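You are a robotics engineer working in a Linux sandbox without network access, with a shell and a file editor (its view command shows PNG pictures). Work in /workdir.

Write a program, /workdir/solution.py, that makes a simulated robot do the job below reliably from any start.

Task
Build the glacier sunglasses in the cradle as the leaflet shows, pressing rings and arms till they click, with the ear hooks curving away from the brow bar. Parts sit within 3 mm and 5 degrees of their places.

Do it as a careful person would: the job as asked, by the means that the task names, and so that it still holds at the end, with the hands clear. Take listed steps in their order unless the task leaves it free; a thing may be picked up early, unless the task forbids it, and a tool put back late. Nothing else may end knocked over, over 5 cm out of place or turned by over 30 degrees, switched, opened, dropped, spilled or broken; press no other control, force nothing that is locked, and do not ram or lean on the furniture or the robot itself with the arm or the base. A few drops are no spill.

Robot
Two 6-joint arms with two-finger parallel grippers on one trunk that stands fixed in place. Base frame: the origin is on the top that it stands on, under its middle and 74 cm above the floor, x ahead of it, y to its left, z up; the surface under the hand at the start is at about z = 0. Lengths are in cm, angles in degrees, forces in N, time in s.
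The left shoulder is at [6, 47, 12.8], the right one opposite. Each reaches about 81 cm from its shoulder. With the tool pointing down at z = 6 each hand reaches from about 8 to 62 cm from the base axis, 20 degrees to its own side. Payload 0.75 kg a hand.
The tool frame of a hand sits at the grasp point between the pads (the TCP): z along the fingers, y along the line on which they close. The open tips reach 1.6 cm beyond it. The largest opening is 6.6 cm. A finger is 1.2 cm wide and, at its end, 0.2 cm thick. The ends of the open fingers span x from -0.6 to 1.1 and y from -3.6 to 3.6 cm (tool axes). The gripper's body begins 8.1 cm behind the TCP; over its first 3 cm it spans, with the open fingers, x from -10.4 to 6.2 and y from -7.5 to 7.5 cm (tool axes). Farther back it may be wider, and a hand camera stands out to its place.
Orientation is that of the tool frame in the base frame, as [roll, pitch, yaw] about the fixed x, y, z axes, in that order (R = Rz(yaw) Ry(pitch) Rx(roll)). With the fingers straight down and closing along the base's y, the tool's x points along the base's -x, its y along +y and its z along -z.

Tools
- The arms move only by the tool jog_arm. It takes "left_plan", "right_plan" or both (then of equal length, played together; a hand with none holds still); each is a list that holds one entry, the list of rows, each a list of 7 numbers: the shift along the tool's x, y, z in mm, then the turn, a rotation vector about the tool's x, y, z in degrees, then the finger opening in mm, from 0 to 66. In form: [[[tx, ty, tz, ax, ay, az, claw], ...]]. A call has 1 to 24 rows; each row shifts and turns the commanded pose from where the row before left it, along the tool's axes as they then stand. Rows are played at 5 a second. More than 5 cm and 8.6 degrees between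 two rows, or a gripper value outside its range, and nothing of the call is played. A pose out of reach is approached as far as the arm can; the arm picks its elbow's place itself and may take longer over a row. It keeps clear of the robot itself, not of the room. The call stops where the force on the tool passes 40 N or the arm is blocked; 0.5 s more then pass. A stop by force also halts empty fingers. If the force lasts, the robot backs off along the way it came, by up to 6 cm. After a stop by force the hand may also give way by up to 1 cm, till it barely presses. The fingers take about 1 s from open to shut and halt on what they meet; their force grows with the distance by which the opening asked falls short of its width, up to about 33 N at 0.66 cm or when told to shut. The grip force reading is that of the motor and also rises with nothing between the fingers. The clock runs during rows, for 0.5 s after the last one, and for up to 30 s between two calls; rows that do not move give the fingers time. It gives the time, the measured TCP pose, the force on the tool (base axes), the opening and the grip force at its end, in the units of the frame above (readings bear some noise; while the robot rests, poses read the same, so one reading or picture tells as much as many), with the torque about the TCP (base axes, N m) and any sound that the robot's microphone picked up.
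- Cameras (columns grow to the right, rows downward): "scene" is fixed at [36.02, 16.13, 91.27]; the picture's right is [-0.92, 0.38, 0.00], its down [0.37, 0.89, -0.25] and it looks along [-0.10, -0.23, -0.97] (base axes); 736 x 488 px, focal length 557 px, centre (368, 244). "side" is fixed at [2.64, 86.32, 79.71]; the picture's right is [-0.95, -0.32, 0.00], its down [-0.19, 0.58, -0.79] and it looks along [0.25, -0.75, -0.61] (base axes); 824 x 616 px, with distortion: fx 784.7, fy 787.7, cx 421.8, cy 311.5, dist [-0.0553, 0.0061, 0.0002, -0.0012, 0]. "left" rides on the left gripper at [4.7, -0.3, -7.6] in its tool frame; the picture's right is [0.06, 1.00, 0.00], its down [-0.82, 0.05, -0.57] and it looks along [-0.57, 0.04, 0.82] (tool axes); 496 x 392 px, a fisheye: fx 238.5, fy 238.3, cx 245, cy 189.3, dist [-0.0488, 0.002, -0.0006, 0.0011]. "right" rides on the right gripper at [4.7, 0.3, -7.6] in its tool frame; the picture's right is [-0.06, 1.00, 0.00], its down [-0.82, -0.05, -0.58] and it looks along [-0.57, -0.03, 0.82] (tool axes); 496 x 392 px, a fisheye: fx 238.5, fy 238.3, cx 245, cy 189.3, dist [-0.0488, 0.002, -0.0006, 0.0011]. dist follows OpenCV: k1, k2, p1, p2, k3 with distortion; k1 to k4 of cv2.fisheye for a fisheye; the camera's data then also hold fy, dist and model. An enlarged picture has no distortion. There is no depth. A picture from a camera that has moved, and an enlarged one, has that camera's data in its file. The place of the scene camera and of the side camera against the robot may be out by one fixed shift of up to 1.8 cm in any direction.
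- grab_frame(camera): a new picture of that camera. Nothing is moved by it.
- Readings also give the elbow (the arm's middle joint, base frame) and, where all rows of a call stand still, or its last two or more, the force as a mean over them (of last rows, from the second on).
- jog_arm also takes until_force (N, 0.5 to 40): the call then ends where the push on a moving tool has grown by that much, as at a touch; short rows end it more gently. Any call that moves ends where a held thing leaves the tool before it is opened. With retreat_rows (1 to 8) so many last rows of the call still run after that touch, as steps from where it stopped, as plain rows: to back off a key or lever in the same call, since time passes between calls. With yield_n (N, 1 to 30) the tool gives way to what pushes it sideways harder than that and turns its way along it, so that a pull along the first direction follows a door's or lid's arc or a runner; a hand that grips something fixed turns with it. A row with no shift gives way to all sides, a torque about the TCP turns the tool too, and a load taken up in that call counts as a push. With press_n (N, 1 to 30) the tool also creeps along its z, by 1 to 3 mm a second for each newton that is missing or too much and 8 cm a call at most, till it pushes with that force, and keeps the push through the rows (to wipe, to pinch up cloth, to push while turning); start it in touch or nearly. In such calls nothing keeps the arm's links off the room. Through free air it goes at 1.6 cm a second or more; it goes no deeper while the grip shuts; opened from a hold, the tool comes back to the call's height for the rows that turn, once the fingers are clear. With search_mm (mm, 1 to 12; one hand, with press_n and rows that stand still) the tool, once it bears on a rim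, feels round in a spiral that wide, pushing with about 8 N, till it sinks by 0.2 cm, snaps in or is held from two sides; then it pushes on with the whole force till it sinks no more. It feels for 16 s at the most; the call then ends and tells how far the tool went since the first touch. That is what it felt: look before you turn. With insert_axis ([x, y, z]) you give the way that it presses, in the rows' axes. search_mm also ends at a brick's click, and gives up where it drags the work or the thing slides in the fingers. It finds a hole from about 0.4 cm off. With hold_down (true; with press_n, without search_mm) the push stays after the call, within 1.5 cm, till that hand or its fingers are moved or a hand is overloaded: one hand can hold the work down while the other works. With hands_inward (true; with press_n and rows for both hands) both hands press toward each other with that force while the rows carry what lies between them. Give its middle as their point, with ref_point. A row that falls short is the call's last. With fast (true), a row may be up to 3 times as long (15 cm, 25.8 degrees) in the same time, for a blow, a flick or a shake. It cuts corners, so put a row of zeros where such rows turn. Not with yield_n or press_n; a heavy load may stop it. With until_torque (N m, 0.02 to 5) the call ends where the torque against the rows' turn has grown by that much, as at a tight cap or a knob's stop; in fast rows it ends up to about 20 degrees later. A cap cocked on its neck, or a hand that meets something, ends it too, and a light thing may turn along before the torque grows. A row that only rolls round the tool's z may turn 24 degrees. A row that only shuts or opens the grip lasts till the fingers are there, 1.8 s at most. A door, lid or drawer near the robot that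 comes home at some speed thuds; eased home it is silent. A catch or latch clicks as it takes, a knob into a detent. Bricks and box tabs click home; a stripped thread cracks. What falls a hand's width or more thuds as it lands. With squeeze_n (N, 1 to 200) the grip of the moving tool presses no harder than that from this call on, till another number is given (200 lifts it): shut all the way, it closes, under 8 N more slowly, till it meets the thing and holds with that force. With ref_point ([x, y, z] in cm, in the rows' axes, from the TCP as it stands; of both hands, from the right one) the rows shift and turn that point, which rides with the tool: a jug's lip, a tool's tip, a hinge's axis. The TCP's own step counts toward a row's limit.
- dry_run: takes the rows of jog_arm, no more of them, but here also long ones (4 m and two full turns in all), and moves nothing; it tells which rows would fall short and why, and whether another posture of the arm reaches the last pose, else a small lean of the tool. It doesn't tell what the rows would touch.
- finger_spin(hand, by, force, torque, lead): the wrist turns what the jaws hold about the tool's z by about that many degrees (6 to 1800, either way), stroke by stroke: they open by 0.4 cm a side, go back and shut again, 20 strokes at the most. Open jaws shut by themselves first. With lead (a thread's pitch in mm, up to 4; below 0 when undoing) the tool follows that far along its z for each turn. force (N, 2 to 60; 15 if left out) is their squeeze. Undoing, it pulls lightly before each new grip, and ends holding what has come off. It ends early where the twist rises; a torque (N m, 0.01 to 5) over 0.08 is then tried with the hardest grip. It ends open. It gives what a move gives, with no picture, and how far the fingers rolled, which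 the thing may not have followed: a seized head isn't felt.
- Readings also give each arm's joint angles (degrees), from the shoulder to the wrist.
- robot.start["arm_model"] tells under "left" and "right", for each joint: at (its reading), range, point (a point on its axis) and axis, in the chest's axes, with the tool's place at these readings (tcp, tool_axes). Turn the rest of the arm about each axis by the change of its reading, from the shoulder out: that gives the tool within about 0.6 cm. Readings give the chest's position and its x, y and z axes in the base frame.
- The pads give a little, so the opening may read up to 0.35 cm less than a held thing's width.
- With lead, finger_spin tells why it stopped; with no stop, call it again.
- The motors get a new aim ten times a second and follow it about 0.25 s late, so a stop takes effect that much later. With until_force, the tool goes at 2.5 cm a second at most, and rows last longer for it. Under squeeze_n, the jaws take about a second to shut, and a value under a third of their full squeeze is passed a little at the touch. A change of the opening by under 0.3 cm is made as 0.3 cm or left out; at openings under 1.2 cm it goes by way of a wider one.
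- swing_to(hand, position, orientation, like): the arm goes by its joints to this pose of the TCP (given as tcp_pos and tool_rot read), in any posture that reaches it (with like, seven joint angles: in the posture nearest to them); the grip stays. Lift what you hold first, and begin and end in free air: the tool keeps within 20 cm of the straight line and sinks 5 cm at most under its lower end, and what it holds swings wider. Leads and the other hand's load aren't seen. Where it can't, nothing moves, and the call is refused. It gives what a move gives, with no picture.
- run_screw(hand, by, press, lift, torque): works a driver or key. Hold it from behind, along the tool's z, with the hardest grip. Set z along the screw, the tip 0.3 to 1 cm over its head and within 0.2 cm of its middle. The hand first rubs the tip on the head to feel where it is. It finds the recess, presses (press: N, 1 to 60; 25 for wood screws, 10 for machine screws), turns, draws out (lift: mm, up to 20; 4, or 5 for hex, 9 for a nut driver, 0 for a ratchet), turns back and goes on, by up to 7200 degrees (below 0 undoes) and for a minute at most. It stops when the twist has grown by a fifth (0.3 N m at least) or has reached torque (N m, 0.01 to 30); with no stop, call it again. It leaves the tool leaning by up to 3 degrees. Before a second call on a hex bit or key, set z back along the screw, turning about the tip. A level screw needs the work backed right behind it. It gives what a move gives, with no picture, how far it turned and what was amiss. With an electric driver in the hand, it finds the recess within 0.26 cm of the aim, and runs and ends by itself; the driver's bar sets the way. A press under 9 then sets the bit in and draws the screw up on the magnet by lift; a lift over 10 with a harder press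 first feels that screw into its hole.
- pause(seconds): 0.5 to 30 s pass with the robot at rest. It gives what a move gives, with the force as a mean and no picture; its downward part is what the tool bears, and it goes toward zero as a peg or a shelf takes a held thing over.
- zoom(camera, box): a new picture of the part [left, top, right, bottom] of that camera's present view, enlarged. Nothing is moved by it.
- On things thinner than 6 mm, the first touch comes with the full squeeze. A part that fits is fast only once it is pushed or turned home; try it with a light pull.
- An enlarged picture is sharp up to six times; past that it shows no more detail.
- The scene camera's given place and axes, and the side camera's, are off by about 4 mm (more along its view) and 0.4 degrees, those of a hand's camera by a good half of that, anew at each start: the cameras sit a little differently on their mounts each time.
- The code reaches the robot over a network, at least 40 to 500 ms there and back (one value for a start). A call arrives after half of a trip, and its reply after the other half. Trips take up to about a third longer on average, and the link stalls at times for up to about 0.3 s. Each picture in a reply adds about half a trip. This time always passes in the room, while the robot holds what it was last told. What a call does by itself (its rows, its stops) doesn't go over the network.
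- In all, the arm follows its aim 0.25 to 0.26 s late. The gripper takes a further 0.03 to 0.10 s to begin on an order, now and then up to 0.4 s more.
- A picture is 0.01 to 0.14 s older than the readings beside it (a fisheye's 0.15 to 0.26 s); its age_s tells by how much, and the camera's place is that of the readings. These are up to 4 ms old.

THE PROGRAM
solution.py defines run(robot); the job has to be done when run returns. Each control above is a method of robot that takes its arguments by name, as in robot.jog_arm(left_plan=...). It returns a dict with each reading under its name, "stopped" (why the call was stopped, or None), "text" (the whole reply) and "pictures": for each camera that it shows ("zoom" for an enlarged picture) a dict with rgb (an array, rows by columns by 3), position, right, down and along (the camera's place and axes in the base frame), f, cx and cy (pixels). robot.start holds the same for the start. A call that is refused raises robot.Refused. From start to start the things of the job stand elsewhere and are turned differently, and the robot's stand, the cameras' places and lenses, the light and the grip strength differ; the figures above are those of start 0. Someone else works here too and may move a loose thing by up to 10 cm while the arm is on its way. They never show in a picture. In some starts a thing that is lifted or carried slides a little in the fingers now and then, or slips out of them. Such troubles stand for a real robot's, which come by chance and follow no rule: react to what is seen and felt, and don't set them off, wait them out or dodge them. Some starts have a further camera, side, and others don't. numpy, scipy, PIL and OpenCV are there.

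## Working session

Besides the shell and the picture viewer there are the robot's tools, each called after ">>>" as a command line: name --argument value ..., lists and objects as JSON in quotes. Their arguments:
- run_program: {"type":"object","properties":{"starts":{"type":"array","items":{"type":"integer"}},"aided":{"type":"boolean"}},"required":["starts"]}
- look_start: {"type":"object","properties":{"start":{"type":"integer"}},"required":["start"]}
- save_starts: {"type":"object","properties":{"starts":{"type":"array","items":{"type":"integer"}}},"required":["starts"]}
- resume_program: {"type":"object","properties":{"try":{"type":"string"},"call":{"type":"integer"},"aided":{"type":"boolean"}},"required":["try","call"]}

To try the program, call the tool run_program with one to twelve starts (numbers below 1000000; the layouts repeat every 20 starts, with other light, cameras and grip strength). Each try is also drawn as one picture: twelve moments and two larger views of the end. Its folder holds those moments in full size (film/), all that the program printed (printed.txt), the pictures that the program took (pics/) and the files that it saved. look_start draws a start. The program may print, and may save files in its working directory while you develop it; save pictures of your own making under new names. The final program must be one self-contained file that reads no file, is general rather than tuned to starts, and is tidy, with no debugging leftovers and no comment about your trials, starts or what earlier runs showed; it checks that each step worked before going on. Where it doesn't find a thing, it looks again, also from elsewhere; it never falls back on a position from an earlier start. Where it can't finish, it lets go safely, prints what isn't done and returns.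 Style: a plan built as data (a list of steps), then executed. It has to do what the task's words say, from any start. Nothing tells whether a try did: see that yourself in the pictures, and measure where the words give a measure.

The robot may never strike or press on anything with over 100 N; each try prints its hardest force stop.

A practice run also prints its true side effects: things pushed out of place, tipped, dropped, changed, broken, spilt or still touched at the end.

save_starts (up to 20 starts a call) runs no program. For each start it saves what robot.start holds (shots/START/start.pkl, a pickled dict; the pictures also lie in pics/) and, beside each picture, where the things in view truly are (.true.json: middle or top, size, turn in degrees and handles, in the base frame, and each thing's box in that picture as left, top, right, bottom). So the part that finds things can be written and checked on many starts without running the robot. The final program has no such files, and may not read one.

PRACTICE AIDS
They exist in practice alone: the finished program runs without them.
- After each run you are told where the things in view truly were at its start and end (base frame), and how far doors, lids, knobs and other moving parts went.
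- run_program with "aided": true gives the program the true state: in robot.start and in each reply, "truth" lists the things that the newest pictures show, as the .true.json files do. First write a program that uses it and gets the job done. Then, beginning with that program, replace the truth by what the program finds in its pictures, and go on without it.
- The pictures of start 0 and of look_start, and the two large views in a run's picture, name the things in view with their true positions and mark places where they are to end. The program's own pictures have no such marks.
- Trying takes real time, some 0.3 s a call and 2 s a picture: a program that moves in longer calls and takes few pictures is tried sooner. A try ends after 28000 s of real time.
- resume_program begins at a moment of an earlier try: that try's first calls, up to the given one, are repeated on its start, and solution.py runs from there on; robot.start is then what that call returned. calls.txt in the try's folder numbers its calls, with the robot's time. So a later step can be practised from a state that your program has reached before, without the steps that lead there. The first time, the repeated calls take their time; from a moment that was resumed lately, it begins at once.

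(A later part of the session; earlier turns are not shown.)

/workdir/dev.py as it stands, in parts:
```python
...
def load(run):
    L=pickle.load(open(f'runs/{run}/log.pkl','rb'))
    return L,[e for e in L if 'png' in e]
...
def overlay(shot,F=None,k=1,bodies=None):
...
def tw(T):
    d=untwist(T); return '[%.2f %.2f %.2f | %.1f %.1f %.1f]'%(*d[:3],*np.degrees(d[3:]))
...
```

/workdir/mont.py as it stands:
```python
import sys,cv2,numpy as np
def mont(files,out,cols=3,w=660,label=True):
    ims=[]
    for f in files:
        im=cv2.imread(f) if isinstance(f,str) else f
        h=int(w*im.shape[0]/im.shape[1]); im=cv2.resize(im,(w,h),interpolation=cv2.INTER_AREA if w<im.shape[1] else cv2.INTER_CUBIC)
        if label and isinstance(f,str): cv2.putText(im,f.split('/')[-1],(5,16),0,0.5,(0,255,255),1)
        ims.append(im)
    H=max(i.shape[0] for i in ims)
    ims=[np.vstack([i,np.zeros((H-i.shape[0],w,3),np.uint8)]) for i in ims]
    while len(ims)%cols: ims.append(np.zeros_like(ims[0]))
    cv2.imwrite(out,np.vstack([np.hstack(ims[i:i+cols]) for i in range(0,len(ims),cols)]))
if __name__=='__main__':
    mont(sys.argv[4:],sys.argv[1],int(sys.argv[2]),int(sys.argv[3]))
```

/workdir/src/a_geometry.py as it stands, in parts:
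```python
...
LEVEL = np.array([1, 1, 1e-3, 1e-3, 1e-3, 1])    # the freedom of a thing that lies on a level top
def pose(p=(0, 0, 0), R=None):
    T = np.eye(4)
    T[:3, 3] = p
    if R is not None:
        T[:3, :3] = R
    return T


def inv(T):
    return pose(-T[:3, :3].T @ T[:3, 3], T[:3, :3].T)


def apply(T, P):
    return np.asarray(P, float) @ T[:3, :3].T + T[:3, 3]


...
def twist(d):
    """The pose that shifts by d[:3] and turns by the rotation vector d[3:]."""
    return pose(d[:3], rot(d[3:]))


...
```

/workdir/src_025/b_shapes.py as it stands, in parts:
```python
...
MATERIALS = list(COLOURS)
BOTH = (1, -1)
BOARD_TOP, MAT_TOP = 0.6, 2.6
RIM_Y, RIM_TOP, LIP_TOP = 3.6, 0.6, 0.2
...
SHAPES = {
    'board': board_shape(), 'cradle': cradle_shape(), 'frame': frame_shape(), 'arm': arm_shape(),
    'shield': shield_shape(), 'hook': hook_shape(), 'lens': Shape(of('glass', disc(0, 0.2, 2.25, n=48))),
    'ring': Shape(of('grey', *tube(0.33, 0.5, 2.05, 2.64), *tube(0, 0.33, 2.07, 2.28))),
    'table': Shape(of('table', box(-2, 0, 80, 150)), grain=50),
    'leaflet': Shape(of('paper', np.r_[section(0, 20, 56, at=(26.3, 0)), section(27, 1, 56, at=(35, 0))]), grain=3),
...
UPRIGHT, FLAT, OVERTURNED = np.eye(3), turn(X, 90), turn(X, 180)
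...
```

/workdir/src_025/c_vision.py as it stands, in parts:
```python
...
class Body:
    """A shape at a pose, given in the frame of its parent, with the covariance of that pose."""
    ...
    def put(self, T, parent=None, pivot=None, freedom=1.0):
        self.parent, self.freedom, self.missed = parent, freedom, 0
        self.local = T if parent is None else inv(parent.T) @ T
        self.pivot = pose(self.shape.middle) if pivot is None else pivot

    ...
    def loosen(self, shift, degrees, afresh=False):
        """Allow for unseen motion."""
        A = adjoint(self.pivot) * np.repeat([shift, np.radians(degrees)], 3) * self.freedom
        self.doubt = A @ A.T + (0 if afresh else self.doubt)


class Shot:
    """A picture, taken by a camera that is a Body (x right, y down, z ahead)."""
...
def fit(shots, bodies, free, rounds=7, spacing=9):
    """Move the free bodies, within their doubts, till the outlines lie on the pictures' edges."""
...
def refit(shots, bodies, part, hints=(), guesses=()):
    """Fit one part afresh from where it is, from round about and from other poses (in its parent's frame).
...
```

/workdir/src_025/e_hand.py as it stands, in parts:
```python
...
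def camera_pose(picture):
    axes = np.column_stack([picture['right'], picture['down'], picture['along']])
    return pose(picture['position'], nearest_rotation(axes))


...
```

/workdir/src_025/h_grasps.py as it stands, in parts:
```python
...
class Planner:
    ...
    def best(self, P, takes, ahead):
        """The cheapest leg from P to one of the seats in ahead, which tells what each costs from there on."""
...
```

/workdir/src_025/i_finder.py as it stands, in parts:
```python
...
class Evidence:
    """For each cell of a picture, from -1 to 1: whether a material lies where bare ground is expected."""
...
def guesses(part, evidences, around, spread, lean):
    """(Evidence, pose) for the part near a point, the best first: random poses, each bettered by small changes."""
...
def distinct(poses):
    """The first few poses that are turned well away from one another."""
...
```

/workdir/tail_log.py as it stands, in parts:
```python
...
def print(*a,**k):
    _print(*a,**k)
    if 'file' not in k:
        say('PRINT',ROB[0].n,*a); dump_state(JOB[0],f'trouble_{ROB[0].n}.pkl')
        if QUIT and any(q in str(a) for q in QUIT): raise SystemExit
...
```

```bash
cd /workdir && cat src/e_*.py src/b_*.py; cat dev.py
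```

```text
# ---------------------------------------------------------------------------
# One hand: its commands, its readings, its camera and where it truly is
# ---------------------------------------------------------------------------

WIDEST = 6.6

# Spreads of what parts a hand from its readings: the base's pose in the world, an offset
# in each joint, and a rest in the tool's frame that fades as the posture changes.
MOUNT_SPREAD = np.r_[1.5, 1.5, 0.15, np.radians([0.2, 0.2, 1.5])]
OFFSET_SPREAD = np.radians([1.0, 1.0, 1.0, 2.5, 2.5, 2.5])
REST_SPREAD = np.r_[np.full(3, 0.12), np.radians(np.full(3, 0.5))]
REST_FADES = np.radians(60)


class Trouble(Exception):
    """Something did not go as it should; the step may be tried again."""


def read_pose(reply, side):
    angles = reply[side + '_tool_rot']
    return pose(reply[side + '_tcp_pos'], Rotation.from_euler('xyz', angles, degrees=True).as_matrix())


def camera_pose(picture):
    axes = np.column_stack([picture['right'], picture['down'], picture['along']])
    return pose(picture['position'], nearest_rotation(axes))


class Hand:
    def __init__(self, robot, side):
        self.robot, self.side = robot, side
        self.chain = Chain(robot.start, side)
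        self.aim = read_pose(robot.start, side)
        self.q = np.radians(robot.start[side + '_joint angles'])[JOINTS]
        self.opening = self.width = WIDEST
        self.clicks = 0
        self.poised = False
        self.held, self.held_width = None, 0.0
        self.anchor(pose())
        self.tool, self.stand = Body('tool'), Body('stand')
        self.camera = Body('camera', None, inv(self.aim) @ camera_pose(robot.start['pictures'][side]), self.tool)
        self.first_shot = Shot(robot.start['pictures'][side], self.camera)
        self.partner = None
        self.fingers = [Body(name, SHAPES[name], parent=self.tool, matched=False) for name in ('finger+', 'finger-')]
        self.palm = Body('palm', SHAPES['palm'], parent=self.tool, matched=False)
        self.forearm = Body('forearm', SHAPES['forearm'], matched=False)
        self.bodies = self.fingers + [self.palm, self.forearm]
        self.absorb(robot.start)

    @property
    def base(self):
        return self.mount @ twist(self.errors[:6])

    @property
    def bereft(self):
        """Whether the fingers have closed past the width of what they should hold."""
        return self.held is not None and self.width < max(self.held_width - 0.25, 0.12)

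    def true_pose(self, q, errors=None):
        e = self.errors if errors is None else errors
        return self.mount @ twist(e[:6]) @ self.chain.forward(q + e[6:12]) @ twist(e[12:])

    def joints(self, T, near=None):
        """The joint readings at which the tool truly has the pose T; None if it is out of reach."""
        q = self.chain.inverse(inv(self.base) @ T @ inv(twist(self.errors[12:])), near)
        return None if q is None else q - self.errors[6:12]

    def outline_at(self, q, width):
        """The shapes of the hand and its forearm, and their poses, in a posture."""
        T = self.true_pose(q)
        poses = [T @ pose((0, s * width / 2, 0)) for s in BOTH] + [T, self.base @ self.chain.forearm(q)]
        return list(zip([body.shape for body in self.bodies], poses))

    def absorb(self, reply):
        """Take in new readings. The joint angles are coarse, and are refined by the tool's pose."""
        self.width, self.force = reply[self.side + '_grip_width'], np.array(reply[self.side + '_ft_force'])
        self.push = self.force[2]
        coarse = np.radians(reply[self.side + '_joint angles'])[JOINTS]
        q = self.chain.inverse(read_pose(reply, self.side), coarse)
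        q = coarse if q is None else q
        keep = np.r_[np.ones(12), np.full(6, np.exp(-np.linalg.norm(q - self.q) / REST_FADES))]
        self.errors = self.errors * keep
        self.doubt = self.doubt * np.outer(keep, keep)
        self.doubt[12:, 12:] += np.diag(REST_SPREAD ** 2 * (1.005 - keep[12:] ** 2))
        self.q = q
        self.tool.local, self.stand.local = self.true_pose(q), self.base
        self.forearm.local = self.base @ self.chain.forearm(q)
        for finger, s in zip(self.fingers, BOTH):
            finger.local = pose((0, s * self.width / 2, 0))

    def take_in(self, reply):
        for hand in (self, self.partner):
            hand.absorb(reply)
            hand.clicks += len(re.findall(r'heard: .*(?:snap|click)', reply['text']))

    def anchor(self, board):
        """Start afresh from a rough pose of the board in the base frame."""
        self.mount = inv(board)
        self.errors = np.zeros(18)
        self.doubt = np.diag(np.r_[MOUNT_SPREAD, OFFSET_SPREAD, 2 * REST_SPREAD] ** 2)

    def sensitivity(self):
        back = inv(self.true_pose(self.q))
        return np.column_stack([untwist(back @ self.true_pose(self.q, self.errors + 1e-4 * e)) * 1e4
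                                for e in np.eye(18)])

    def expect(self):
        """Set the tool's pose and doubt to what the readings tell."""
        H = self.sensitivity()
        self.tool.local, self.tool.doubt = self.true_pose(self.q), H @ self.doubt @ H.T

    def learn(self):
        """Correct the errors by the pose and doubt that the pictures gave the tool."""
        H = self.sensitivity()
        before = H @ self.doubt @ H.T
        gain = self.doubt @ H.T @ np.linalg.inv(before)
        for _ in range(4):
            self.errors = self.errors + gain @ untwist(inv(self.true_pose(self.q)) @ self.tool.T)
        self.doubt = self.doubt - gain @ (before - self.tool.doubt) @ gain.T

    def shot(self, focus=None, radius=None):
        """A whole picture, or an enlarged one of what lies within radius of the point focus."""
        if focus is None:
            picture = self.robot.grab_frame(camera=self.side)['pictures'][self.side]
        else:
            whole = self.first_shot
            half = whole.f[0] * np.arctan2(radius, np.linalg.norm(focus - self.camera.T[:3, 3]))
            half = np.clip(half, 42, 150)
            u, v = np.clip(whole.pixels(np.asarray(focus)), half, whole.size - half)
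            box_ = [int(u - half), int(v - half), int(u + half), int(v + half)]
            picture = self.robot.zoom(camera=self.side, box=box_)['pictures']['zoom']
        return Shot(picture, self.camera)

    def play(self, aims, opening=None, **options):
        """Send the aims (base frame) as rows. Gives the reason for a stop, or None."""
        self.poised = False
        if opening is not None:
            self.opening = float(np.clip(opening, 0, WIDEST))
        aims = [T for A, B in zip([self.aim] + aims, aims) for T in line(A, B, 3.3)]
        for first in range(0, len(aims), 24):
            rows, aim = [], self.aim
            for T in aims[first:first + 24]:
                d = untwist(inv(aim) @ T)
                shift, angles = (10 * d[:3]).round(1), np.degrees(d[3:]).round(2)
                rows.append([*shift.tolist(), *angles.tolist(), 10 * self.opening])
                aim = aim @ twist(np.r_[shift / 10, np.radians(angles)])
            reply = self.robot.jog_arm(**{self.side + '_plan': [rows]}, **options)
            self.aim = aim
            self.take_in(reply)
            if reply['stopped']:
                self.aim = read_pose(reply, self.side)
                return reply['stopped']
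        return None

    def correction(self, T, point=(0, 0, 0), share=1.0):
        """The aim, changed by what the tool lacks to have the pose T; point is given in its frame."""
        q = self.joints(T, self.q)
        if q is None:
            raise Trouble('a pose is out of reach')
        now, goal = self.chain.forward(self.q), self.chain.forward(q)
        R = rot(share * rotvec(goal[:3, :3] @ now[:3, :3].T)) @ self.aim[:3, :3]
        at = apply(self.aim, point) + share * (apply(goal, point) - apply(now, point))
        return pose(at - R @ np.asarray(point, float), R)
# ---------------------------------------------------------------------------
# What the things look like. The world's frame is fixed to the board, under the cradle's middle,
# with x toward the brow bar's side; each part's frame is upright when it is built in.
# ---------------------------------------------------------------------------

COLOURS = {'room': (140, 134, 120), 'table': (146, 136, 118), 'wood': (150, 115, 72), 'mat': (188, 182, 164),
           'steel': (75, 73, 68), 'yellow': (158, 122, 20), 'glass': (12, 11, 9), 'grey': (54, 50, 45),
           'brown': (58, 30, 12), 'red': (105, 24, 15), 'finger': (25, 23, 20), 'paper': (170, 160, 143),
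           'chrome': (75, 73, 68)}
SHADE = {'steel': 0.35, 'chrome': 0.35, 'mat': 0.15, 'glass': 0.4, 'room': 0.4, 'paper': 0.2, 'table': 0.25}
MATERIALS = list(COLOURS)
BOTH = (1, -1)

BOARD_TOP, MAT_TOP = 0.6, 2.6
RIM_Y, RIM_TOP, LIP_TOP = 3.6, 0.6, 0.2
SOCKET_X, SOCKET_Y, SOCKET_TOP = 0.8, 7.05, 1.2
ARM_LENGTH, TENON, HOOK_DEPTH = 11.5, 0.78, 1.88
FINGERTIP = 1.6


def board_shape():
    return Shape(
        of('wood', box(0, BOARD_TOP, 20, 54, at=(2.5, 0)),
           *[box(BOARD_TOP, 3.1, 2.0, 1.6, 0.1, (9.7, 3 * s)) for s in BOTH],
           *[disc(BOARD_TOP, 1.6, 2.2, (-2, y), 20) for y in (-13.5, -22.5)],
           *[box(BOARD_TOP, 1.4, 0.8, 0.6, at=(9.1, y)) for y in (-20, -24.5)],
           *[box(BOARD_TOP, 1.9, 0.8, 0.35, at=(8.5, y)) for y in (-10, -15)],
           *[box(BOARD_TOP, 1.5, 6.6, 0.7, at=(8.5, y)) for y in (13, 20)])
        + of('steel', *[disc(BOARD_TOP, 1.8, 1.4, (-2, y), 20) for y in (12.5, 21.5)]), grain=0.3)


def cradle_shape():
    block = np.vstack([section(BOARD_TOP, 9, 18, 0.2), section(2.3, 9, 18, 0.2),
                       section(2.44, 8.88, 17.88, 0.14), section(2.5, 8.6, 17.6)])
    pins = [np.vstack([disc(MAT_TOP, 2.95, 0.3, at, 12), circle(3.2, 0.15, at, 12)])
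            for at in itertools.product((2.45, -2.45), (5.52, -5.52))]
    return Shape(of('mat', box(2.5, MAT_TOP, 8, 17)) + of('chrome', block) + of('steel', *pins), grain=0.3)


def frame_shape():
    pieces = [box(0, 0.5, 0.66, 2.2, at=(0.74, 0)), box(0, 0.33, 0.28, 4.4, at=(2.31, 0))]
    for s in BOTH:
        pieces += tube(LIP_TOP, RIM_TOP - 0.04, 2.35, 2.75, (0, s * RIM_Y))
        pieces += tube(0, LIP_TOP, 2.08, 2.74, (0, s * RIM_Y))
        pieces += [box(0, SOCKET_TOP, 1.5, 1.0, 0.19, (SOCKET_X, s * SOCKET_Y)),
                   box(0.1, 0.6, 0.8, 0.5, at=(SOCKET_X, s * 6.35))]
    return Shape(of('yellow', *pieces))


def arm_shape():
    blade = np.vstack([box(TENON, 8.59, 0.89, 0.4, 0.08), section(9.37, 0.43, 0.23, 0.06)])
    tip = np.vstack([box(9.37, ARM_LENGTH - 0.15, 0.4, 0.2, 0.04), section(ARM_LENGTH, 0.22, 0.08)])
    return Shape(of('yellow', blade) + of('steel', tip, box(0, TENON, 0.6, 0.3, 0.04)))


def shield_shape():
    wings = [(s * x, y, z) for s in BOTH for y in (0.11, -0.11) for x, z in ((2.25, 0), (1.97, 1.15), (0.7, 2.8))]
    return Shape(of('brown', box(0, 3.0, 1.39, 0.9, 0.17), wings))


def hook_shape():
    bend = [circle(0, 0.33 - 0.1 * a / 90, n=10) @ turn(Y, -a).T + (-2.19, 0, 1.98) + 2.19 * turn(Y, -a) @ X
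            for a in range(0, 91, 15)]
    return Shape(of('red', box(0, 2.14, 0.86, 0.65, 0.17), *map(np.vstack, zip(bend, bend[1:]))))


def finger_shape(side):
    """A finger in the tool's frame, with its pad at y = 0."""
    wedge = [(x, y, FINGERTIP) for x in (-0.45, 0.6) for y in (0, 0.15)]
    wedge += [(1.72, 0.52, -3.9), (1.72, 2.38, -3.9)] + [(x, y, -5.8) for x in (-2.82, 1.6) for y in (0.69, 2.54)]
    knuckle = [(x, y, z) for y in (0.6, 2.56)
               for x, z in ((1.6, -3.9), (2.35, -4.45), (2.6, -5.1), (2.4, -5.7), (1.8, -6.15), (0, -5))]
    root = box(-8.1, -5.7, 4.7, 1.9, at=(-0.48, 1.62))
    return Shape(of('finger', *[np.array(p) * (1, side, 1) for p in (wedge, knuckle, root)]), grain=0.3)


def palm_shape():
    """The gripper's body with its rail, its cameras and the wrist."""
    return Shape(of('finger', box(-11.2, -8.1, 5.6, 15, at=(-0.4, 0)), box(-10.5, -7.5, 4, 2.8, at=(4.3, 0)),
                    box(-13.5, -8.1, 5.5, 5, at=(-8.2, 0)), box(-14, -10.5, 7, 4, at=(-4.5, 0)),
                    box(-23, -11, 6.5, 7.5)), grain=0.8)


def mast_shape():
    """The robot's trunk, in the base frame: a round foot and a pole that leans back."""
    return Shape(of('finger', disc(0, 5, 5.3, n=12), disc(5, 13, 4, n=12),
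                    np.vstack([circle(10, 2, (0.5, 0), 8), circle(70, 2, (-19, 0), 8)])), grain=1)


SHAPES = {
    'board': board_shape(), 'cradle': cradle_shape(), 'frame': frame_shape(), 'arm': arm_shape(),
    'shield': shield_shape(), 'hook': hook_shape(), 'lens': Shape(of('glass', disc(0, 0.2, 2.25, n=48))),
    'ring': Shape(of('grey', *tube(0.33, 0.5, 2.05, 2.64), *tube(0, 0.33, 2.07, 2.28))),
    'table': Shape(of('table', box(-2, 0, 80, 150)), grain=50),
    'leaflet': Shape(of('paper', np.r_[section(0, 20, 56, at=(26.3, 0)), section(27, 1, 56, at=(35, 0))]), grain=3),
    'finger+': finger_shape(1), 'finger-': finger_shape(-1), 'palm': palm_shape(),
    'forearm': Shape(of('finger', box(-33, 0, 6, 6)), grain=2), 'mast': mast_shape(),
}

UPRIGHT, FLAT, OVERTURNED = np.eye(3), turn(X, 90), turn(X, 180)
# The ways in which each part can come to rest, the usual one first.
RESTS = {'frame': [UPRIGHT, OVERTURNED], 'lens': [UPRIGHT], 'ring': [UPRIGHT, OVERTURNED],
         'arm': [UPRIGHT, FLAT, turn(Y, 90)], 'shield': [UPRIGHT, FLAT, OVERTURNED], 'hook': [UPRIGHT, FLAT, FLAT.T]}
# The board's stands for parts: where a part sits on each, and how far it has to be lifted off.
STANDS = {'lens': [((-2, y, 1.8), 0.0) for y in (12.5, 21.5)], 'ring': [((-2, y, 1.6), 0.4) for y in (-13.5, -22.5)],
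          'arm': [((9.7, y, BOARD_TOP), 2.5) for y in (3, -3)], 'hook': [((9.12, y, 1.45), 1.0) for y in (-20, -24.5)]}
import glob,os,pickle
exec(''.join(open(f).read()+'\n' for f in sorted(glob.glob('/workdir/src/[a-z]_*.py'))))
from mont import mont
def load(run):
    L=pickle.load(open(f'runs/{run}/log.pkl','rb'))
    return L,[e for e in L if 'png' in e]
def img(e): return cv2.imdecode(e['png'],1)
def pic(e): return dict(e['pic'],rgb=img(e)[:,:,::-1])
def campose(p): return pose(p['position'],nearest_rotation(np.array([p['right'],p['down'],p['along']]).T))
def eul(r): return Rotation.from_euler('xyz',r,degrees=True).as_matrix()
def rd(r,h): return pose(r[h+'_tcp_pos'],eul(r[h+'_tool_rot']))
def overlay(shot,F=None,k=1,bodies=None):
    im=np.ascontiguousarray(shot.rgb[:,:,::-1]).astype(np.uint8)
    im=cv2.resize(im,None,fx=k,fy=k,interpolation=cv2.INTER_CUBIC) if k!=1 else im
    pt=lambda a:(int(((a[0]+.5)*k-.5)*16),int(((a[1]+.5)*k-.5)*16))
    for b in F or []:
        if not b.matched: continue
        sm=outline_samples(shot,b,F,9)
        if not len(sm['P']): continue
        uv=shot.pixels(apply(b.T,sm['P'])); miss=np.nan_to_num(find_edges(shot,uv,sm['normal'],sm['weights'],np.full(len(uv),4.)),nan=1e3)
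        for a,m in zip(uv,miss): cv2.circle(im,pt(a),20,(0,255,0) if abs(m)<1.5 else (255,0,255) if abs(m)<500 else (0,0,255),-1,cv2.LINE_AA,4)
    for b in bodies or []:
        V=inv(shot.camera.T)@b.T; e=b.shape.outline(inv(V)[:3,3])
        for i,j,_ in e:
            Q=apply(V,np.linspace(b.shape.corners[i],b.shape.corners[j],8))
            if (Q[:,2]>.3).all(): cv2.polylines(im,[np.clip([pt(a) for a in shot.project(Q)],-1e6,1e6).astype(np.int32)],False,(255,255,0),1,cv2.LINE_AA,4)
    return im
np.set_printoptions(precision=3,suppress=True,linewidth=160)
def replies(run):
    f=open(f'/workdir/runs/{run}/replies.pkl','rb'); out=[]
    try:
        while True: out.append(pickle.load(f))
    except EOFError: return out
class Replay: pass
def state(path):
    u=type('U',(pickle.Unpickler,),dict(persistent_load=lambda s,i:SHAPES[i[1]] if i[0]=='shape' else None if i[0]=='robot' else globals()[i[1]]))
    return upgrade(u(open('/workdir/runs/'+path,'rb')).load())
def tw(T):
    d=untwist(T); return '[%.2f %.2f %.2f | %.1f %.1f %.1f]'%(*d[:3],*np.degrees(d[3:]))
def nearest(scene,hand,q,width=None):
    out=[]
    ol=hand.outline_at(q,hand.width if width is None else width); nm=['f+','f-','palm','fore']
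    if hand.held: ol.append((hand.held.shape,hand.true_pose(q)@hand.held.local)); nm.append('held')
    for b in scene.fixtures+scene.parts+hand.partner.bodies:
        if b is hand.held: continue
        for n,(s,T) in zip(nm,ol): out.append((round(separation(s,T,b.shape,b.T,5),2),n,b.name))
    return sorted(out)[:3]
def pictures(run):
    """call number -> picture (with rgb), for zoom calls and grab_frame calls"""
    R=replies(run); fs=sorted(f for f in glob.glob(f'runs/{run}/pics/*.png') if not os.path.basename(f).startswith('000'))
    fs.sort(key=lambda f:int(os.path.basename(f).split('_')[0]))
    ns=[n for n in range(1,len(R)) if R[n][0] in('zoom','grab_frame')]
    return R,dict(zip(ns,fs))
def picture(R,F,n):
    p=list(R[n][2]['pictures'].values())[0]; return dict(p,rgb=cv2.imread(F[n])[:,:,::-1])

def upgrade(job):
    sc=job.scene
    if not hasattr(sc,'cradle'):
        sc.cradle=Body('cradle',SHAPES['cradle'],freedom=np.array([1,1,0.02,0.02,0.02,1])); sc.cradle.loosen(.1,.5); sc.parts.insert(0,sc.cradle); job.parts['cradle']=sc.cradle; job.setbacks=Counter()
        f=job.parts.get('frame')
        if f and f.parent is sc.board: f.parent=sc.cradle
    sc.table=sc.fixtures[1]
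    if not hasattr(sc,'ghosts'): sc.ghosts={}; sc.cradle.freedom=LEVEL
    for p in sc.stock:
        if np.shape(p.freedom)==(6,) and np.allclose(p.freedom,LEVEL): p.freedom=LEVEL
    return job

_up0=upgrade
def upgrade(job):
    job=_up0(job); sc=job.scene
    if len(sc.fixtures)<4:
        for h in sc.hands: h.stand=Body('stand',None,h.base)
        sc.fixtures+=[Body('mast',SHAPES['mast'],parent=h.stand,matched=False) for h in sc.hands]
    return job
```

```bash
cd /workdir && ls runs/026_start8668/pics | grep png | tail -60 | tr '\n' ' '; cat runs/026_start8668/printed.txt; cat runs/026_start8668/pics/611_zoom.json; python mont.py /tmp/m.png 3 500 runs/026_start8668/pics/{611_zoom,618_zoom,658_zoom,665_zoom}.png runs/026_start2040/pics/{634_zoom,641_zoom}.png
```

```text
804_left.png 805_zoom.png 811_left.png 812_right.png 818_left.png 819_right.png 826_left.png 827_right.png 833_left.png 834_right.png 841_left.png 843_left.png 844_zoom.png 848_left.png 850_left.png 851_zoom.png 858_left.png 859_right.png 865_left.png 866_right.png 872_left.png 873_right.png 879_left.png 880_right.png 887_left.png 889_left.png 890_zoom.png 894_left.png 896_left.png 897_zoom.png 904_left.png 905_right.png 911_left.png 912_right.png 918_left.png 919_right.png 925_left.png 926_right.png 933_left.png 935_left.png 936_zoom.png 940_left.png 942_left.png 943_zoom.png 950_left.png 951_right.png 957_left.png 958_right.png 964_left.png 965_right.png 971_left.png 972_right.png 979_left.png 981_left.png 982_zoom.png 986_left.png 988_left.png 989_zoom.png 996_left.png 997_right.png right ring: a frame is not to be found
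right ring: a frame is not to be found
right ring: a frame is not to be found
right ring: a frame is not to be found
right ring: a frame is not to be found
right ring: a frame is not to be found
right ring: a frame is not to be found
right ring: a frame is not to be found
right ring: a frame is not to be found
right ring: a frame is not to be found
Not done: frame, left lens, right lens, left ring, right ring, left arm, right arm, left shield, right shield, left hook, right hook.
{"position": [26.75, 9.67, 23.41], "right": [0.8452, 0.5333, 0.0361], "down": [0.2852, -0.507, 0.8135], "along": [0.4521, -0.6772, -0.5806], "f": 416.3, "cx": 244.6, "cy": 496.0, "age_s": 0.199}
```

View /tmp/m.png

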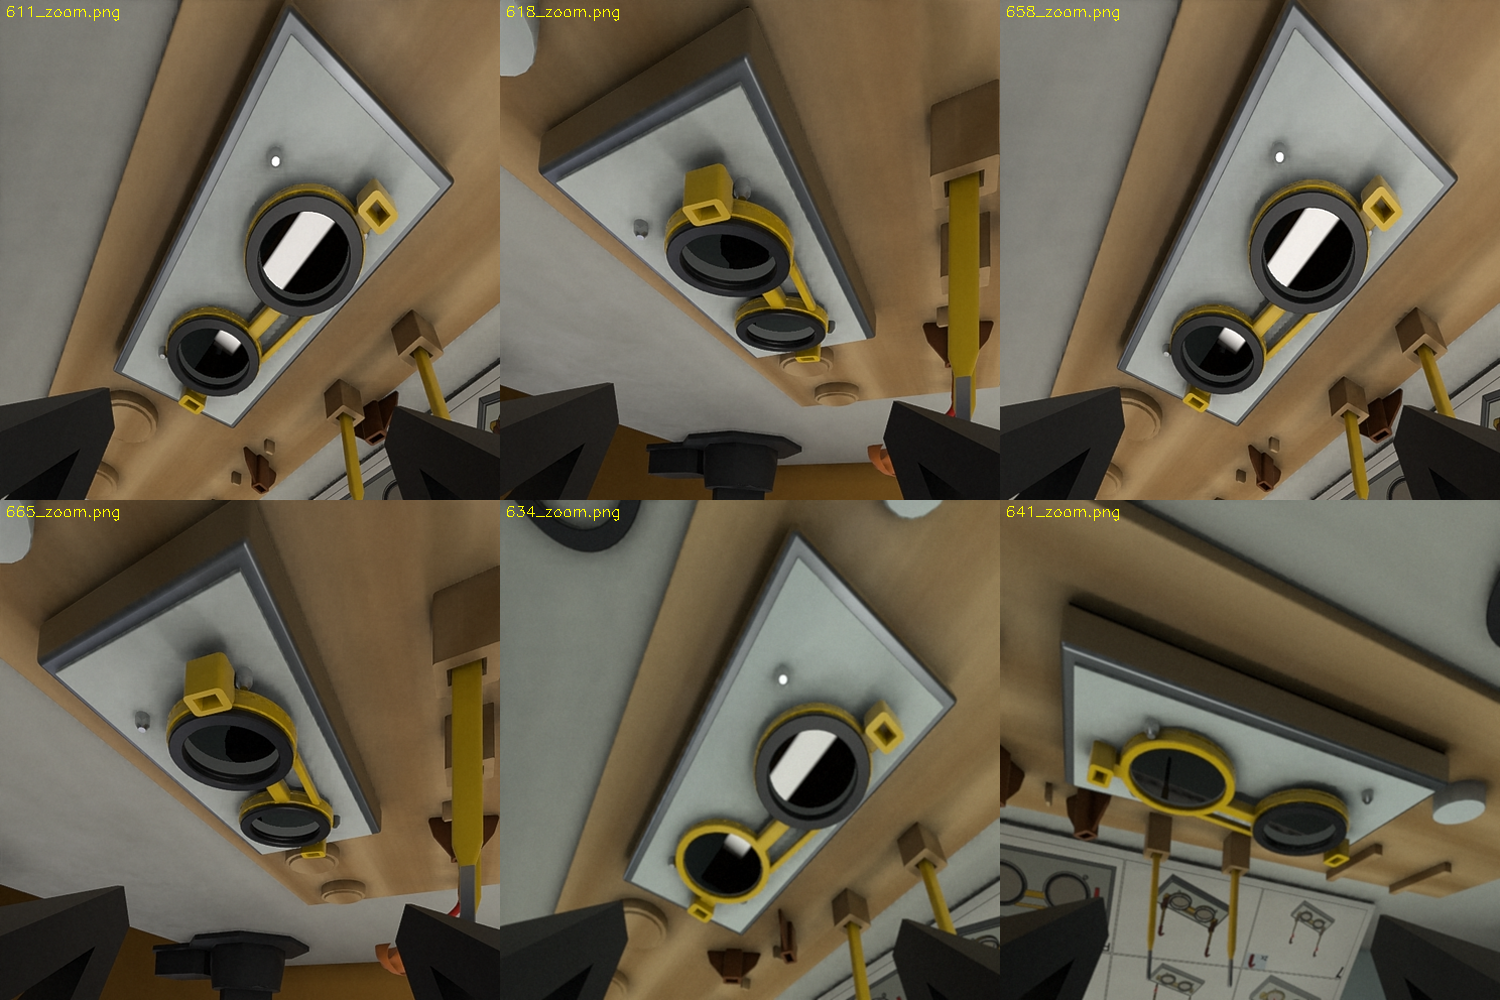

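```bash
cd /workdir && cat shots/8668/pics/000_scene.true.json | python -c "
import json,sys
d=json.load(sys.stdin)
for t in (d if isinstance(d,list) else d.get('things',d)): print(t)
" | cut -c1-220; ls runs/026_start8668/; sed -n 470,500p runs/026_start8668/calls.txt | cut -c1-150; cat src/a_*.py | sed -n 1,110p
```

```text
{'name': 'glacier frame', 'centre': [40.5, 20.7, 2.0], 'size': [15.1, 5.5, 1.2], 'yaw': -105.0, 'tilt': 8, 'foot_top_z': [0.3, 3.7], 'box': [334, 108, 364, 165]}
{'name': 'dark lens', 'centre': [31.0, 21.2, 1.9], 'size': [4.6, 4.6, 0.2], 'yaw': -90.0, 'tilt': 0, 'foot_top_z': [1.8, 2.0], 'box': [291, 143, 314, 165]}
{'name': 'side shield', 'centre': [45.4, -3.2, 2.1], 'size': [0.9, 4.5, 3.0], 'yaw': 172.0, 'tilt': 0, 'foot_top_z': [0.6, 3.6], 'box': [426, 208, 437, 228]}
{'name': 'ear hook', 'centre': [41.1, -20.3, 3.7], 'size': [0.7, 2.7, 4.5], 'yaw': -90.0, 'tilt': 2, 'foot_top_z': [1.4, 6.0], 'box': [459, 297, 471, 306]}
{'name': 'dark lens', 'centre': [31.0, 12.2, 1.9], 'size': [4.6, 4.6, 0.2], 'yaw': -90.0, 'tilt': 0, 'foot_top_z': [1.8, 2.0], 'box': [315, 180, 338, 202]}
{'name': 'side shield', 'centre': [42.2, -12.6, 2.1], 'size': [0.9, 4.5, 3.0], 'yaw': -109.0, 'tilt': 0, 'foot_top_z': [0.6, 3.6], 'box': [443, 261, 456, 269]}
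{'name': 'ear hook', 'centre': [41.1, -24.8, 3.7], 'size': [0.7, 2.7, 4.5], 'yaw': -90.0, 'tilt': 2, 'foot_top_z': [1.4, 6.0], 'box': [473, 317, 485, 326]}
{'name': 'lens ring', 'centre': [31.0, -13.8, 1.9], 'size': [5.3, 5.2, 0.5], 'yaw': -90.0, 'tilt': 0, 'foot_top_z': [1.6, 2.1]}
{'name': 'temple arm', 'centre': [42.7, 2.8, 6.4], 'size': [0.4, 0.9, 11.5], 'yaw': -90.0, 'tilt': 1, 'foot_top_z': [0.6, 12.1], 'box': [401, 183, 407, 200]}
{'name': 'lens ring', 'centre': [31.0, -22.8, 1.9], 'size': [5.3, 5.2, 0.5], 'yaw': -90.0, 'tilt': 0, 'foot_top_z': [1.6, 2.1], 'box': [428, 329, 440, 356]}
{'name': 'temple arm', 'centre': [42.7, -3.2, 6.4], 'size': [0.4, 0.9, 11.5], 'yaw': -90.0, 'tilt': 1, 'foot_top_z': [0.6, 12.1], 'box': [418, 210, 426, 226]}
{'name': 'frame cradle', 'centre': [33.0, -0.3, 1.9], 'size': [18.0, 9.0, 2.6], 'yaw': -90.0, 'tilt': 0, 'foot_top_z': [0.6, 3.2], 'box': [326, 188, 397, 290]}
{'name': 'small parts board', 'centre': [35.5, -0.3, 1.7], 'size': [54.0, 20.0, 3.4], 'yaw': -90.0, 'tilt': 0, 'foot_top_z': [0.0, 3.4], 'box': [265, 105, 502, 369]}
{'name': 'glacier sunglasses leaflet', 'centre': [58.9, 4.4, 13.3], 'size': [42.0, 19.3, 26.5], 'yaw': -90.0, 'tilt': 0, 'foot_top_z': [0.0, 26.5], 'box': [376, 0, 595, 265]}
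calls.txt
film
film.png
pics
printed.txt
solution.py
470 770.2 s jog_arm
471 774.6 s jog_arm
472 775.7 s pause
473 775.7 s grab_frame
474 775.8 s grab_frame
475 775.9 s zoom
476 776.0 s zoom
477 781.6 s jog_arm
478 786.0 s jog_arm
479 790.4 s jog_arm
480 794.7 s jog_arm
481 798.9 s jog_arm
482 803.1 s jog_arm
483 807.3 s jog_arm
484 808.3 s pause
485 808.4 s grab_frame
486 808.5 s grab_frame
487 808.6 s zoom
488 808.7 s zoom
489 816.9 s jog_arm
490 821.0 s jog_arm
491 825.4 s jog_arm
492 826.5 s pause
493 826.5 s grab_frame
494 826.6 s grab_frame
495 826.7 s zoom
496 826.8 s zoom
497 834.6 s jog_arm
498 838.8 s jog_arm
499 839.9 s pause
500 839.9 s grab_frame
"""Build the glacier sunglasses in their cradle.

PLAN, near the end of this file, lists the leaflet's steps, and run() works through it. The hands' cameras
tell where the parts and the hands truly are: the outlines of known shapes are fitted to the pictures. Each
step is checked by sight, and by its click where it has one; a step that went wrong is done again.
"""
import itertools
import re
from collections import Counter
from dataclasses import dataclass, field, replace

import cv2
import numpy as np
from scipy.linalg import block_diag
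from scipy.spatial import ConvexHull
from scipy.spatial.transform import Rotation

# ---------------------------------------------------------------------------
# Poses (4 x 4 matrices; lengths in cm)
# ---------------------------------------------------------------------------

X, Y, Z = np.eye(3)
LEVEL = np.array([1, 1, 1e-3, 1e-3, 1e-3, 1])    # the freedom of a thing that lies on a level top


def pose(p=(0, 0, 0), R=None):
    T = np.eye(4)
    T[:3, 3] = p
    if R is not None:
        T[:3, :3] = R
    return T


def inv(T):
    return pose(-T[:3, :3].T @ T[:3, 3], T[:3, :3].T)


def apply(T, P):
    return np.asarray(P, float) @ T[:3, :3].T + T[:3, 3]


def rot(v):
    return cv2.Rodrigues(np.array(v, float))[0]


def rotvec(R):
    v = np.array([R[2, 1] - R[1, 2], R[0, 2] - R[2, 0], R[1, 0] - R[0, 1]]) / 2
    sine, cosine = np.sqrt(v @ v), (R[0, 0] + R[1, 1] + R[2, 2] - 1) / 2
    if cosine < -0.99:
        return Rotation.from_matrix(R).as_rotvec()
    return v * np.arctan2(sine, cosine) / max(sine, 1e-12)


def turn(axis, degrees):
    return rot(np.radians(degrees) * np.asarray(axis, float))


def twist(d):
    """The pose that shifts by d[:3] and turns by the rotation vector d[3:]."""
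    return pose(d[:3], rot(d[3:]))


def untwist(T):
    return np.r_[T[:3, 3], rotvec(T[:3, :3])]


def levelled(T):
    """What is left of a pose if it can only slide and turn on the level."""
    return twist(untwist(T) * LEVEL)


def adjoint(T):
    """The matrix that takes a small twist in the frame T to the frame that T is given in."""
    R = T[:3, :3]
    return np.block([[R, np.cross(T[:3, 3], R.T).T], [np.zeros((3, 3)), R]])


def shifted(T, d):
    return pose(d) @ T


def unit(v):
    v = np.asarray(v, float)
    return v / np.maximum(np.linalg.norm(v, axis=-1, keepdims=True), 1e-12)


def nearest_rotation(M):
    u, _, v = np.linalg.svd(M)
    return u @ v


def angle_between(a, b):
    return np.degrees(np.arccos(np.clip(unit(a) @ unit(b), -1, 1)))


def swing(axis, a, b):
    """The angle (radians) about an axis that brings the vector a nearest to b."""
    return np.arctan2(np.linalg.det([axis, a, b]), a @ b - (axis @ a) * (axis @ b))


def gap(A, B):
    """Distance (cm) and angle (degrees) between two poses."""
    d = untwist(inv(A) @ B)
    return np.linalg.norm(d[:3]), np.degrees(np.linalg.norm(d[3:]))


def blend(A, B, s):
    return pose(A[:3, 3] + s * (B[:3, 3] - A[:3, 3]),
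                rot(s * rotvec(B[:3, :3] @ A[:3, :3].T)) @ A[:3, :3])
```

```bash
cd /workdir && cat > an60.py <<'EOF'
# camera poses of tidy-run pictures, by fitting to the board (dev only)
from dev import *
import json,sys
def pict(run,n):
    f=glob.glob(f'runs/{run}/pics/{n}_*.png')[0]
    return dict(json.load(open(f[:-4]+'.json')),rgb=cv2.imread(f)[:,:,::-1])
def world(arms=True):
    B=[Body('board',SHAPES['board']),Body('table',SHAPES['table'],matched=False),Body('cradle',SHAPES['cradle'],freedom=LEVEL)]
    for y in (3,-3): B.append(Body('arm',SHAPES['arm'],pose((9.7,y,BOARD_TOP))))
    return B
def locate(run,n,board):
    p=pict(run,n); cam=Body('camera',None,inv(board)@camera_pose(p)); s=Shot(p,cam); B=world()
    w=Shot(pict(run,n-1),cam)
    T0=cam.local; best=None; rs=np.random.default_rng(0)
    for k in range(14):
        cam.local=T0@twist(rs.normal(0,[.4,.4,.4,.04,.04,.03])*(k>0))
        for play in (.6,.25,.08):
            cam.loosen(play,play*4,afresh=True)
            r=fit([s,w],B,[cam])
        if best is None or r.hits>best[0]: best=r.hits,r.overall,cam.local
    cam.local=best[2]; print(run,n,best[:2],tw(inv(T0)@cam.local),flush=True)
    return cam.local
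if __name__=='__main__':
    out={}
    for run,ns,y in (('026_start8668',(611,618,658,665),-.3),('026_start2040',(634,641),-.3)):
        for n in ns: out[run,n]=locate(run,n,pose((33,y,0)))
    pickle.dump(out,open('cams60.pkl','wb'))
    ims=[]
    for (run,n),T in out.items():
        s=Shot(pict(run,n),Body('camera',None,T)); cv2.imwrite(f'/tmp/o{n}.png',overlay(s,world()))
        ims.append(f'/tmp/o{n}.png')
    os.system('python mont.py /tmp/m.png 3 500 '+' '.join(ims))
EOF
time python an60.py
```

```text
026_start8668 611 (385, 0.7730923694779116) [0.31 0.24 -0.49 | -0.7 -1.5 -3.7]
026_start8668 618 (321, 0.7606635071090048) [-0.02 0.69 -0.76 | -3.6 2.0 0.3]
026_start8668 658 (382, 0.7655310621242485) [0.33 0.20 -0.47 | -0.6 -1.5 -3.7]
026_start8668 665 (327, 0.7785714285714286) [-0.00 0.66 -0.75 | -3.6 2.0 0.3]
026_start2040 634 (396, 0.7872763419483101) [0.01 0.00 -0.00 | 0.7 1.6 -0.2]
026_start2040 641 (361, 0.8298850574712644) [-0.13 -0.01 0.15 | -1.2 1.3 -1.2]
real	0m25.725s
user	0m25.831s
sys	0m0.095s
```

View /tmp/m.png

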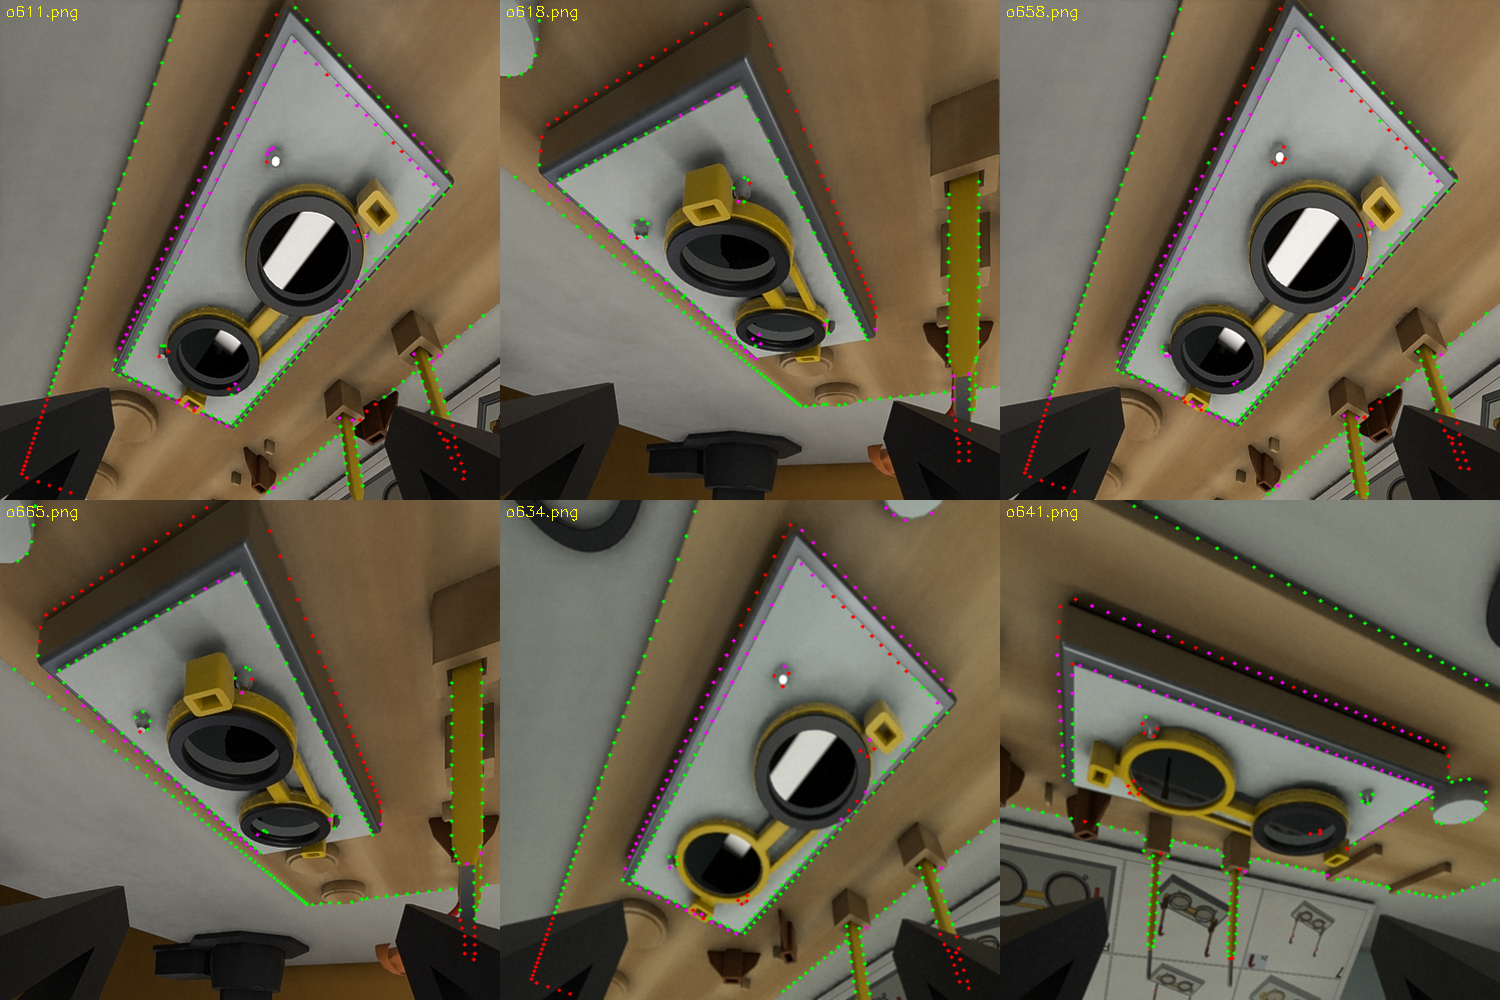

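```bash
cd /workdir && cat > an61.py <<'EOF'
from an60 import *
import time
C=pickle.load(open('cams60.pkl','rb'))
def setup(run,ns,rings=(1,-1)):
    shots=[Shot(pict(run,n),Body('camera',None,C[run,n])) for n in ns]
    B=world(); cr=B[2]
    cr.loosen(.15,1,afresh=True); fit(shots,B,[cr])
    fr=Body('frame',SHAPES['frame'],pose((0,0,2.64)),cr)
    R=[Body('lens',SHAPES['lens'],pose((0,s*RIM_Y,LIP_TOP)),fr) for s in BOTH]+[Body('ring',SHAPES['ring'],pose((0,s*RIM_Y,.4)),fr) for s in rings]
    return shots,B,fr,R
def exam(shots,known,part,riders,hints):
    focus=apply(hints[0],part.shape.middle) if hints else np.array([.3,0,3.3])
    evidences = [Evidence(shot, MATERIALS[part.shape.material[0]], known, 3) for shot in shots]
    part.put(hints[0] if hints else pose(focus - part.shape.middle))
    for lean in (0, 0.3, 0.6):
        g=guesses(part, evidences, focus, 0.8 + lean, lean)
        poses = distinct(T for _, T in g)
        flipped = part.T @ part.pivot @ pose(R=OVERTURNED) @ inv(part.pivot)
        seen = refit(shots, known + [part]+riders, part, hints[1:], poses + [flipped] * (lean > 0))
        print(lean,'guess %.2f'%g[0][0],tw(g[0][1]),'->',tw(part.T),seen.hits,'%.2f'%seen.overall,[(b.name,seen.found[b],n) for b,n in seen.sought.items()])
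        if seen.overall > 0.75 or not seen.hits: break
    return seen
if __name__=='__main__':
    ims=[]
    for run,ns,rings in (('026_start8668',(611,618),(1,-1)),('026_start8668',(658,665),(1,-1)),('026_start2040',(634,641),(1,))):
        for hints in ([pose((0,0,2.64))],[]):
            shots,B,fr,R=setup(run,ns,rings); print(run,ns,'cradle',tw(B[2].T))
            exam(shots,B,fr,R,hints)
        for s,n in zip(shots,ns):
            cv2.imwrite(f'/tmp/o{n}.png',overlay(s,B+[fr]+R)); ims.append(f'/tmp/o{n}.png')
    os.system('python mont.py /tmp/m.png 3 600 '+' '.join(ims))
EOF
time python an61.py
```

```text
026_start8668 (611, 618) cradle [0.03 0.02 -0.00 | 0.0 -0.0 0.2]
0 guess -10.63 [0.43 -0.21 3.13 | -0.6 -8.6 -7.8] -> [0.41 -0.10 2.98 | 2.0 -3.0 -5.7] 174 0.61 [('frame', 86, 119), ('ring', 49, 94), ('ring', 39, 74)]
0.3 guess -8.95 [0.63 -0.16 2.91 | -0.4 -9.8 -5.1] -> [0.41 -0.10 2.99 | 2.0 -3.0 -5.6] 175 0.60 [('frame', 87, 121), ('ring', 50, 94), ('ring', 38, 75)]
0.6 guess -13.61 [0.72 -0.36 4.15 | 3.5 62.3 -3.1] -> [0.41 -0.10 2.99 | 2.0 -2.9 -5.7] 172 0.60 [('frame', 85, 120), ('ring', 50, 93), ('ring', 37, 73)]
026_start8668 (611, 618) cradle [0.03 0.02 -0.00 | 0.0 -0.0 0.2]
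0 guess -9.55 [0.37 0.05 3.14 | 1.0 -2.4 -7.1] -> [0.41 -0.10 2.98 | 2.0 -3.0 -5.6] 174 0.60 [('frame', 86, 119), ('ring', 49, 94), ('ring', 39, 75)]
0.3 guess -8.84 [0.52 -0.14 2.98 | -1.0 -11.8 -6.7] -> [0.41 -0.10 2.98 | 2.0 -3.0 -5.6] 174 0.60 [('frame', 88, 123), ('ring', 49, 93), ('ring', 37, 75)]
0.6 guess -10.40 [2.09 -2.98 5.66 | 49.2 -39.2 148.9] -> [0.41 -0.10 2.98 | 2.0 -3.0 -5.6] 174 0.60 [('frame', 87, 123), ('ring', 49, 93), ('ring', 38, 73)]
026_start8668 (658, 665) cradle [0.04 0.01 -0.00 | 0.0 -0.0 0.0]
0 guess -9.70 [0.37 0.03 2.98 | 1.5 -1.3 -7.2] -> [0.42 -0.10 2.99 | 2.0 -2.9 -5.7] 175 0.60 [('frame', 93, 126), ('ring', 44, 90), ('ring', 38, 74)]
0.3 guess -8.92 [0.37 -0.04 3.14 | 1.3 -0.9 -7.2] -> [0.42 -0.10 2.99 | 2.0 -2.9 -5.7] 175 0.61 [('frame', 93, 125), ('ring', 44, 90), ('ring', 38, 74)]
0.6 guess -11.92 [2.16 -4.20 4.76 | 20.2 26.9 -39.5] -> [0.42 -0.10 2.99 | 2.0 -2.9 -5.7] 177 0.61 [('frame', 94, 127), ('ring', 45, 88), ('ring', 38, 74)]
026_start8668 (658, 665) cradle [0.04 0.01 -0.00 | 0.0 -0.0 0.0]
0 guess -9.95 [0.40 -0.15 2.96 | 2.0 -3.0 -5.6] -> [0.42 -0.10 2.99 | 2.0 -2.9 -5.7] 177 0.61 [('frame', 95, 126), ('ring', 44, 89), ('ring', 38, 74)]
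0.3 guess -13.29 [0.39 -0.22 2.84 | -0.6 -15.3 -7.6] -> [0.42 -0.10 2.99 | 2.0 -2.9 -5.7] 178 0.61 [('frame', 95, 128), ('ring', 45, 89), ('ring', 38, 73)]
0.6 guess -13.02 [3.09 -1.07 6.17 | 26.6 75.9 -8.4] -> [0.42 -0.10 2.99 | 2.0 -2.9 -5.7] 176 0.61 [('frame', 94, 127), ('ring', 44, 88), ('ring', 38, 74)]
026_start2040 (634, 641) cradle [0.08 0.05 -0.00 | -0.0 0.0 -0.2]
0 guess 9.55 [0.47 -0.10 2.99 | 0.3 -1.5 -6.1] -> [0.46 -0.14 2.97 | 1.6 -3.5 -6.2] 181 0.65 [('frame', 125, 162), ('lens', 15, 30), ('ring', 41, 85)]
0.3 guess 8.61 [0.56 -0.12 2.93 | 0.5 -5.9 -6.7] -> [0.46 -0.14 2.97 | 1.5 -3.7 -6.3] 193 0.68 [('frame', 128, 164), ('lens', 20, 30), ('ring', 45, 89)]
0.6 guess -4.97 [0.66 -0.05 3.73 | -173.7 10.1 -38.8] -> [0.46 -0.14 2.97 | 1.5 -3.7 -6.2] 191 0.68 [('frame', 128, 163), ('lens', 18, 29), ('ring', 45, 89)]
026_start2040 (634, 641) cradle [0.08 0.05 -0.00 | -0.0 0.0 -0.2]
0 guess 10.36 [0.36 -0.07 3.07 | 2.3 -4.5 -5.4] -> [0.46 -0.14 2.97 | 1.7 -3.5 -6.2] 178 0.64 [('frame', 124, 160), ('lens', 15, 29), ('ring', 39, 89)]
0.3 guess 9.55 [0.44 -0.08 3.01 | 1.4 -6.9 -6.6] -> [0.46 -0.15 2.96 | 1.4 -3.8 -6.2] 190 0.68 [('frame', 125, 159), ('lens', 18, 30), ('ring', 47, 90)]
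0.6 guess 5.14 [0.42 -0.11 2.99 | 0.9 -1.9 -7.2] -> [0.46 -0.15 2.96 | 1.4 -3.8 -6.3] 192 0.67 [('frame', 130, 166), ('lens', 16, 30), ('ring', 46, 89)]
real	2m31.451s
user	4m26.616s
sys	0m3.674s
```

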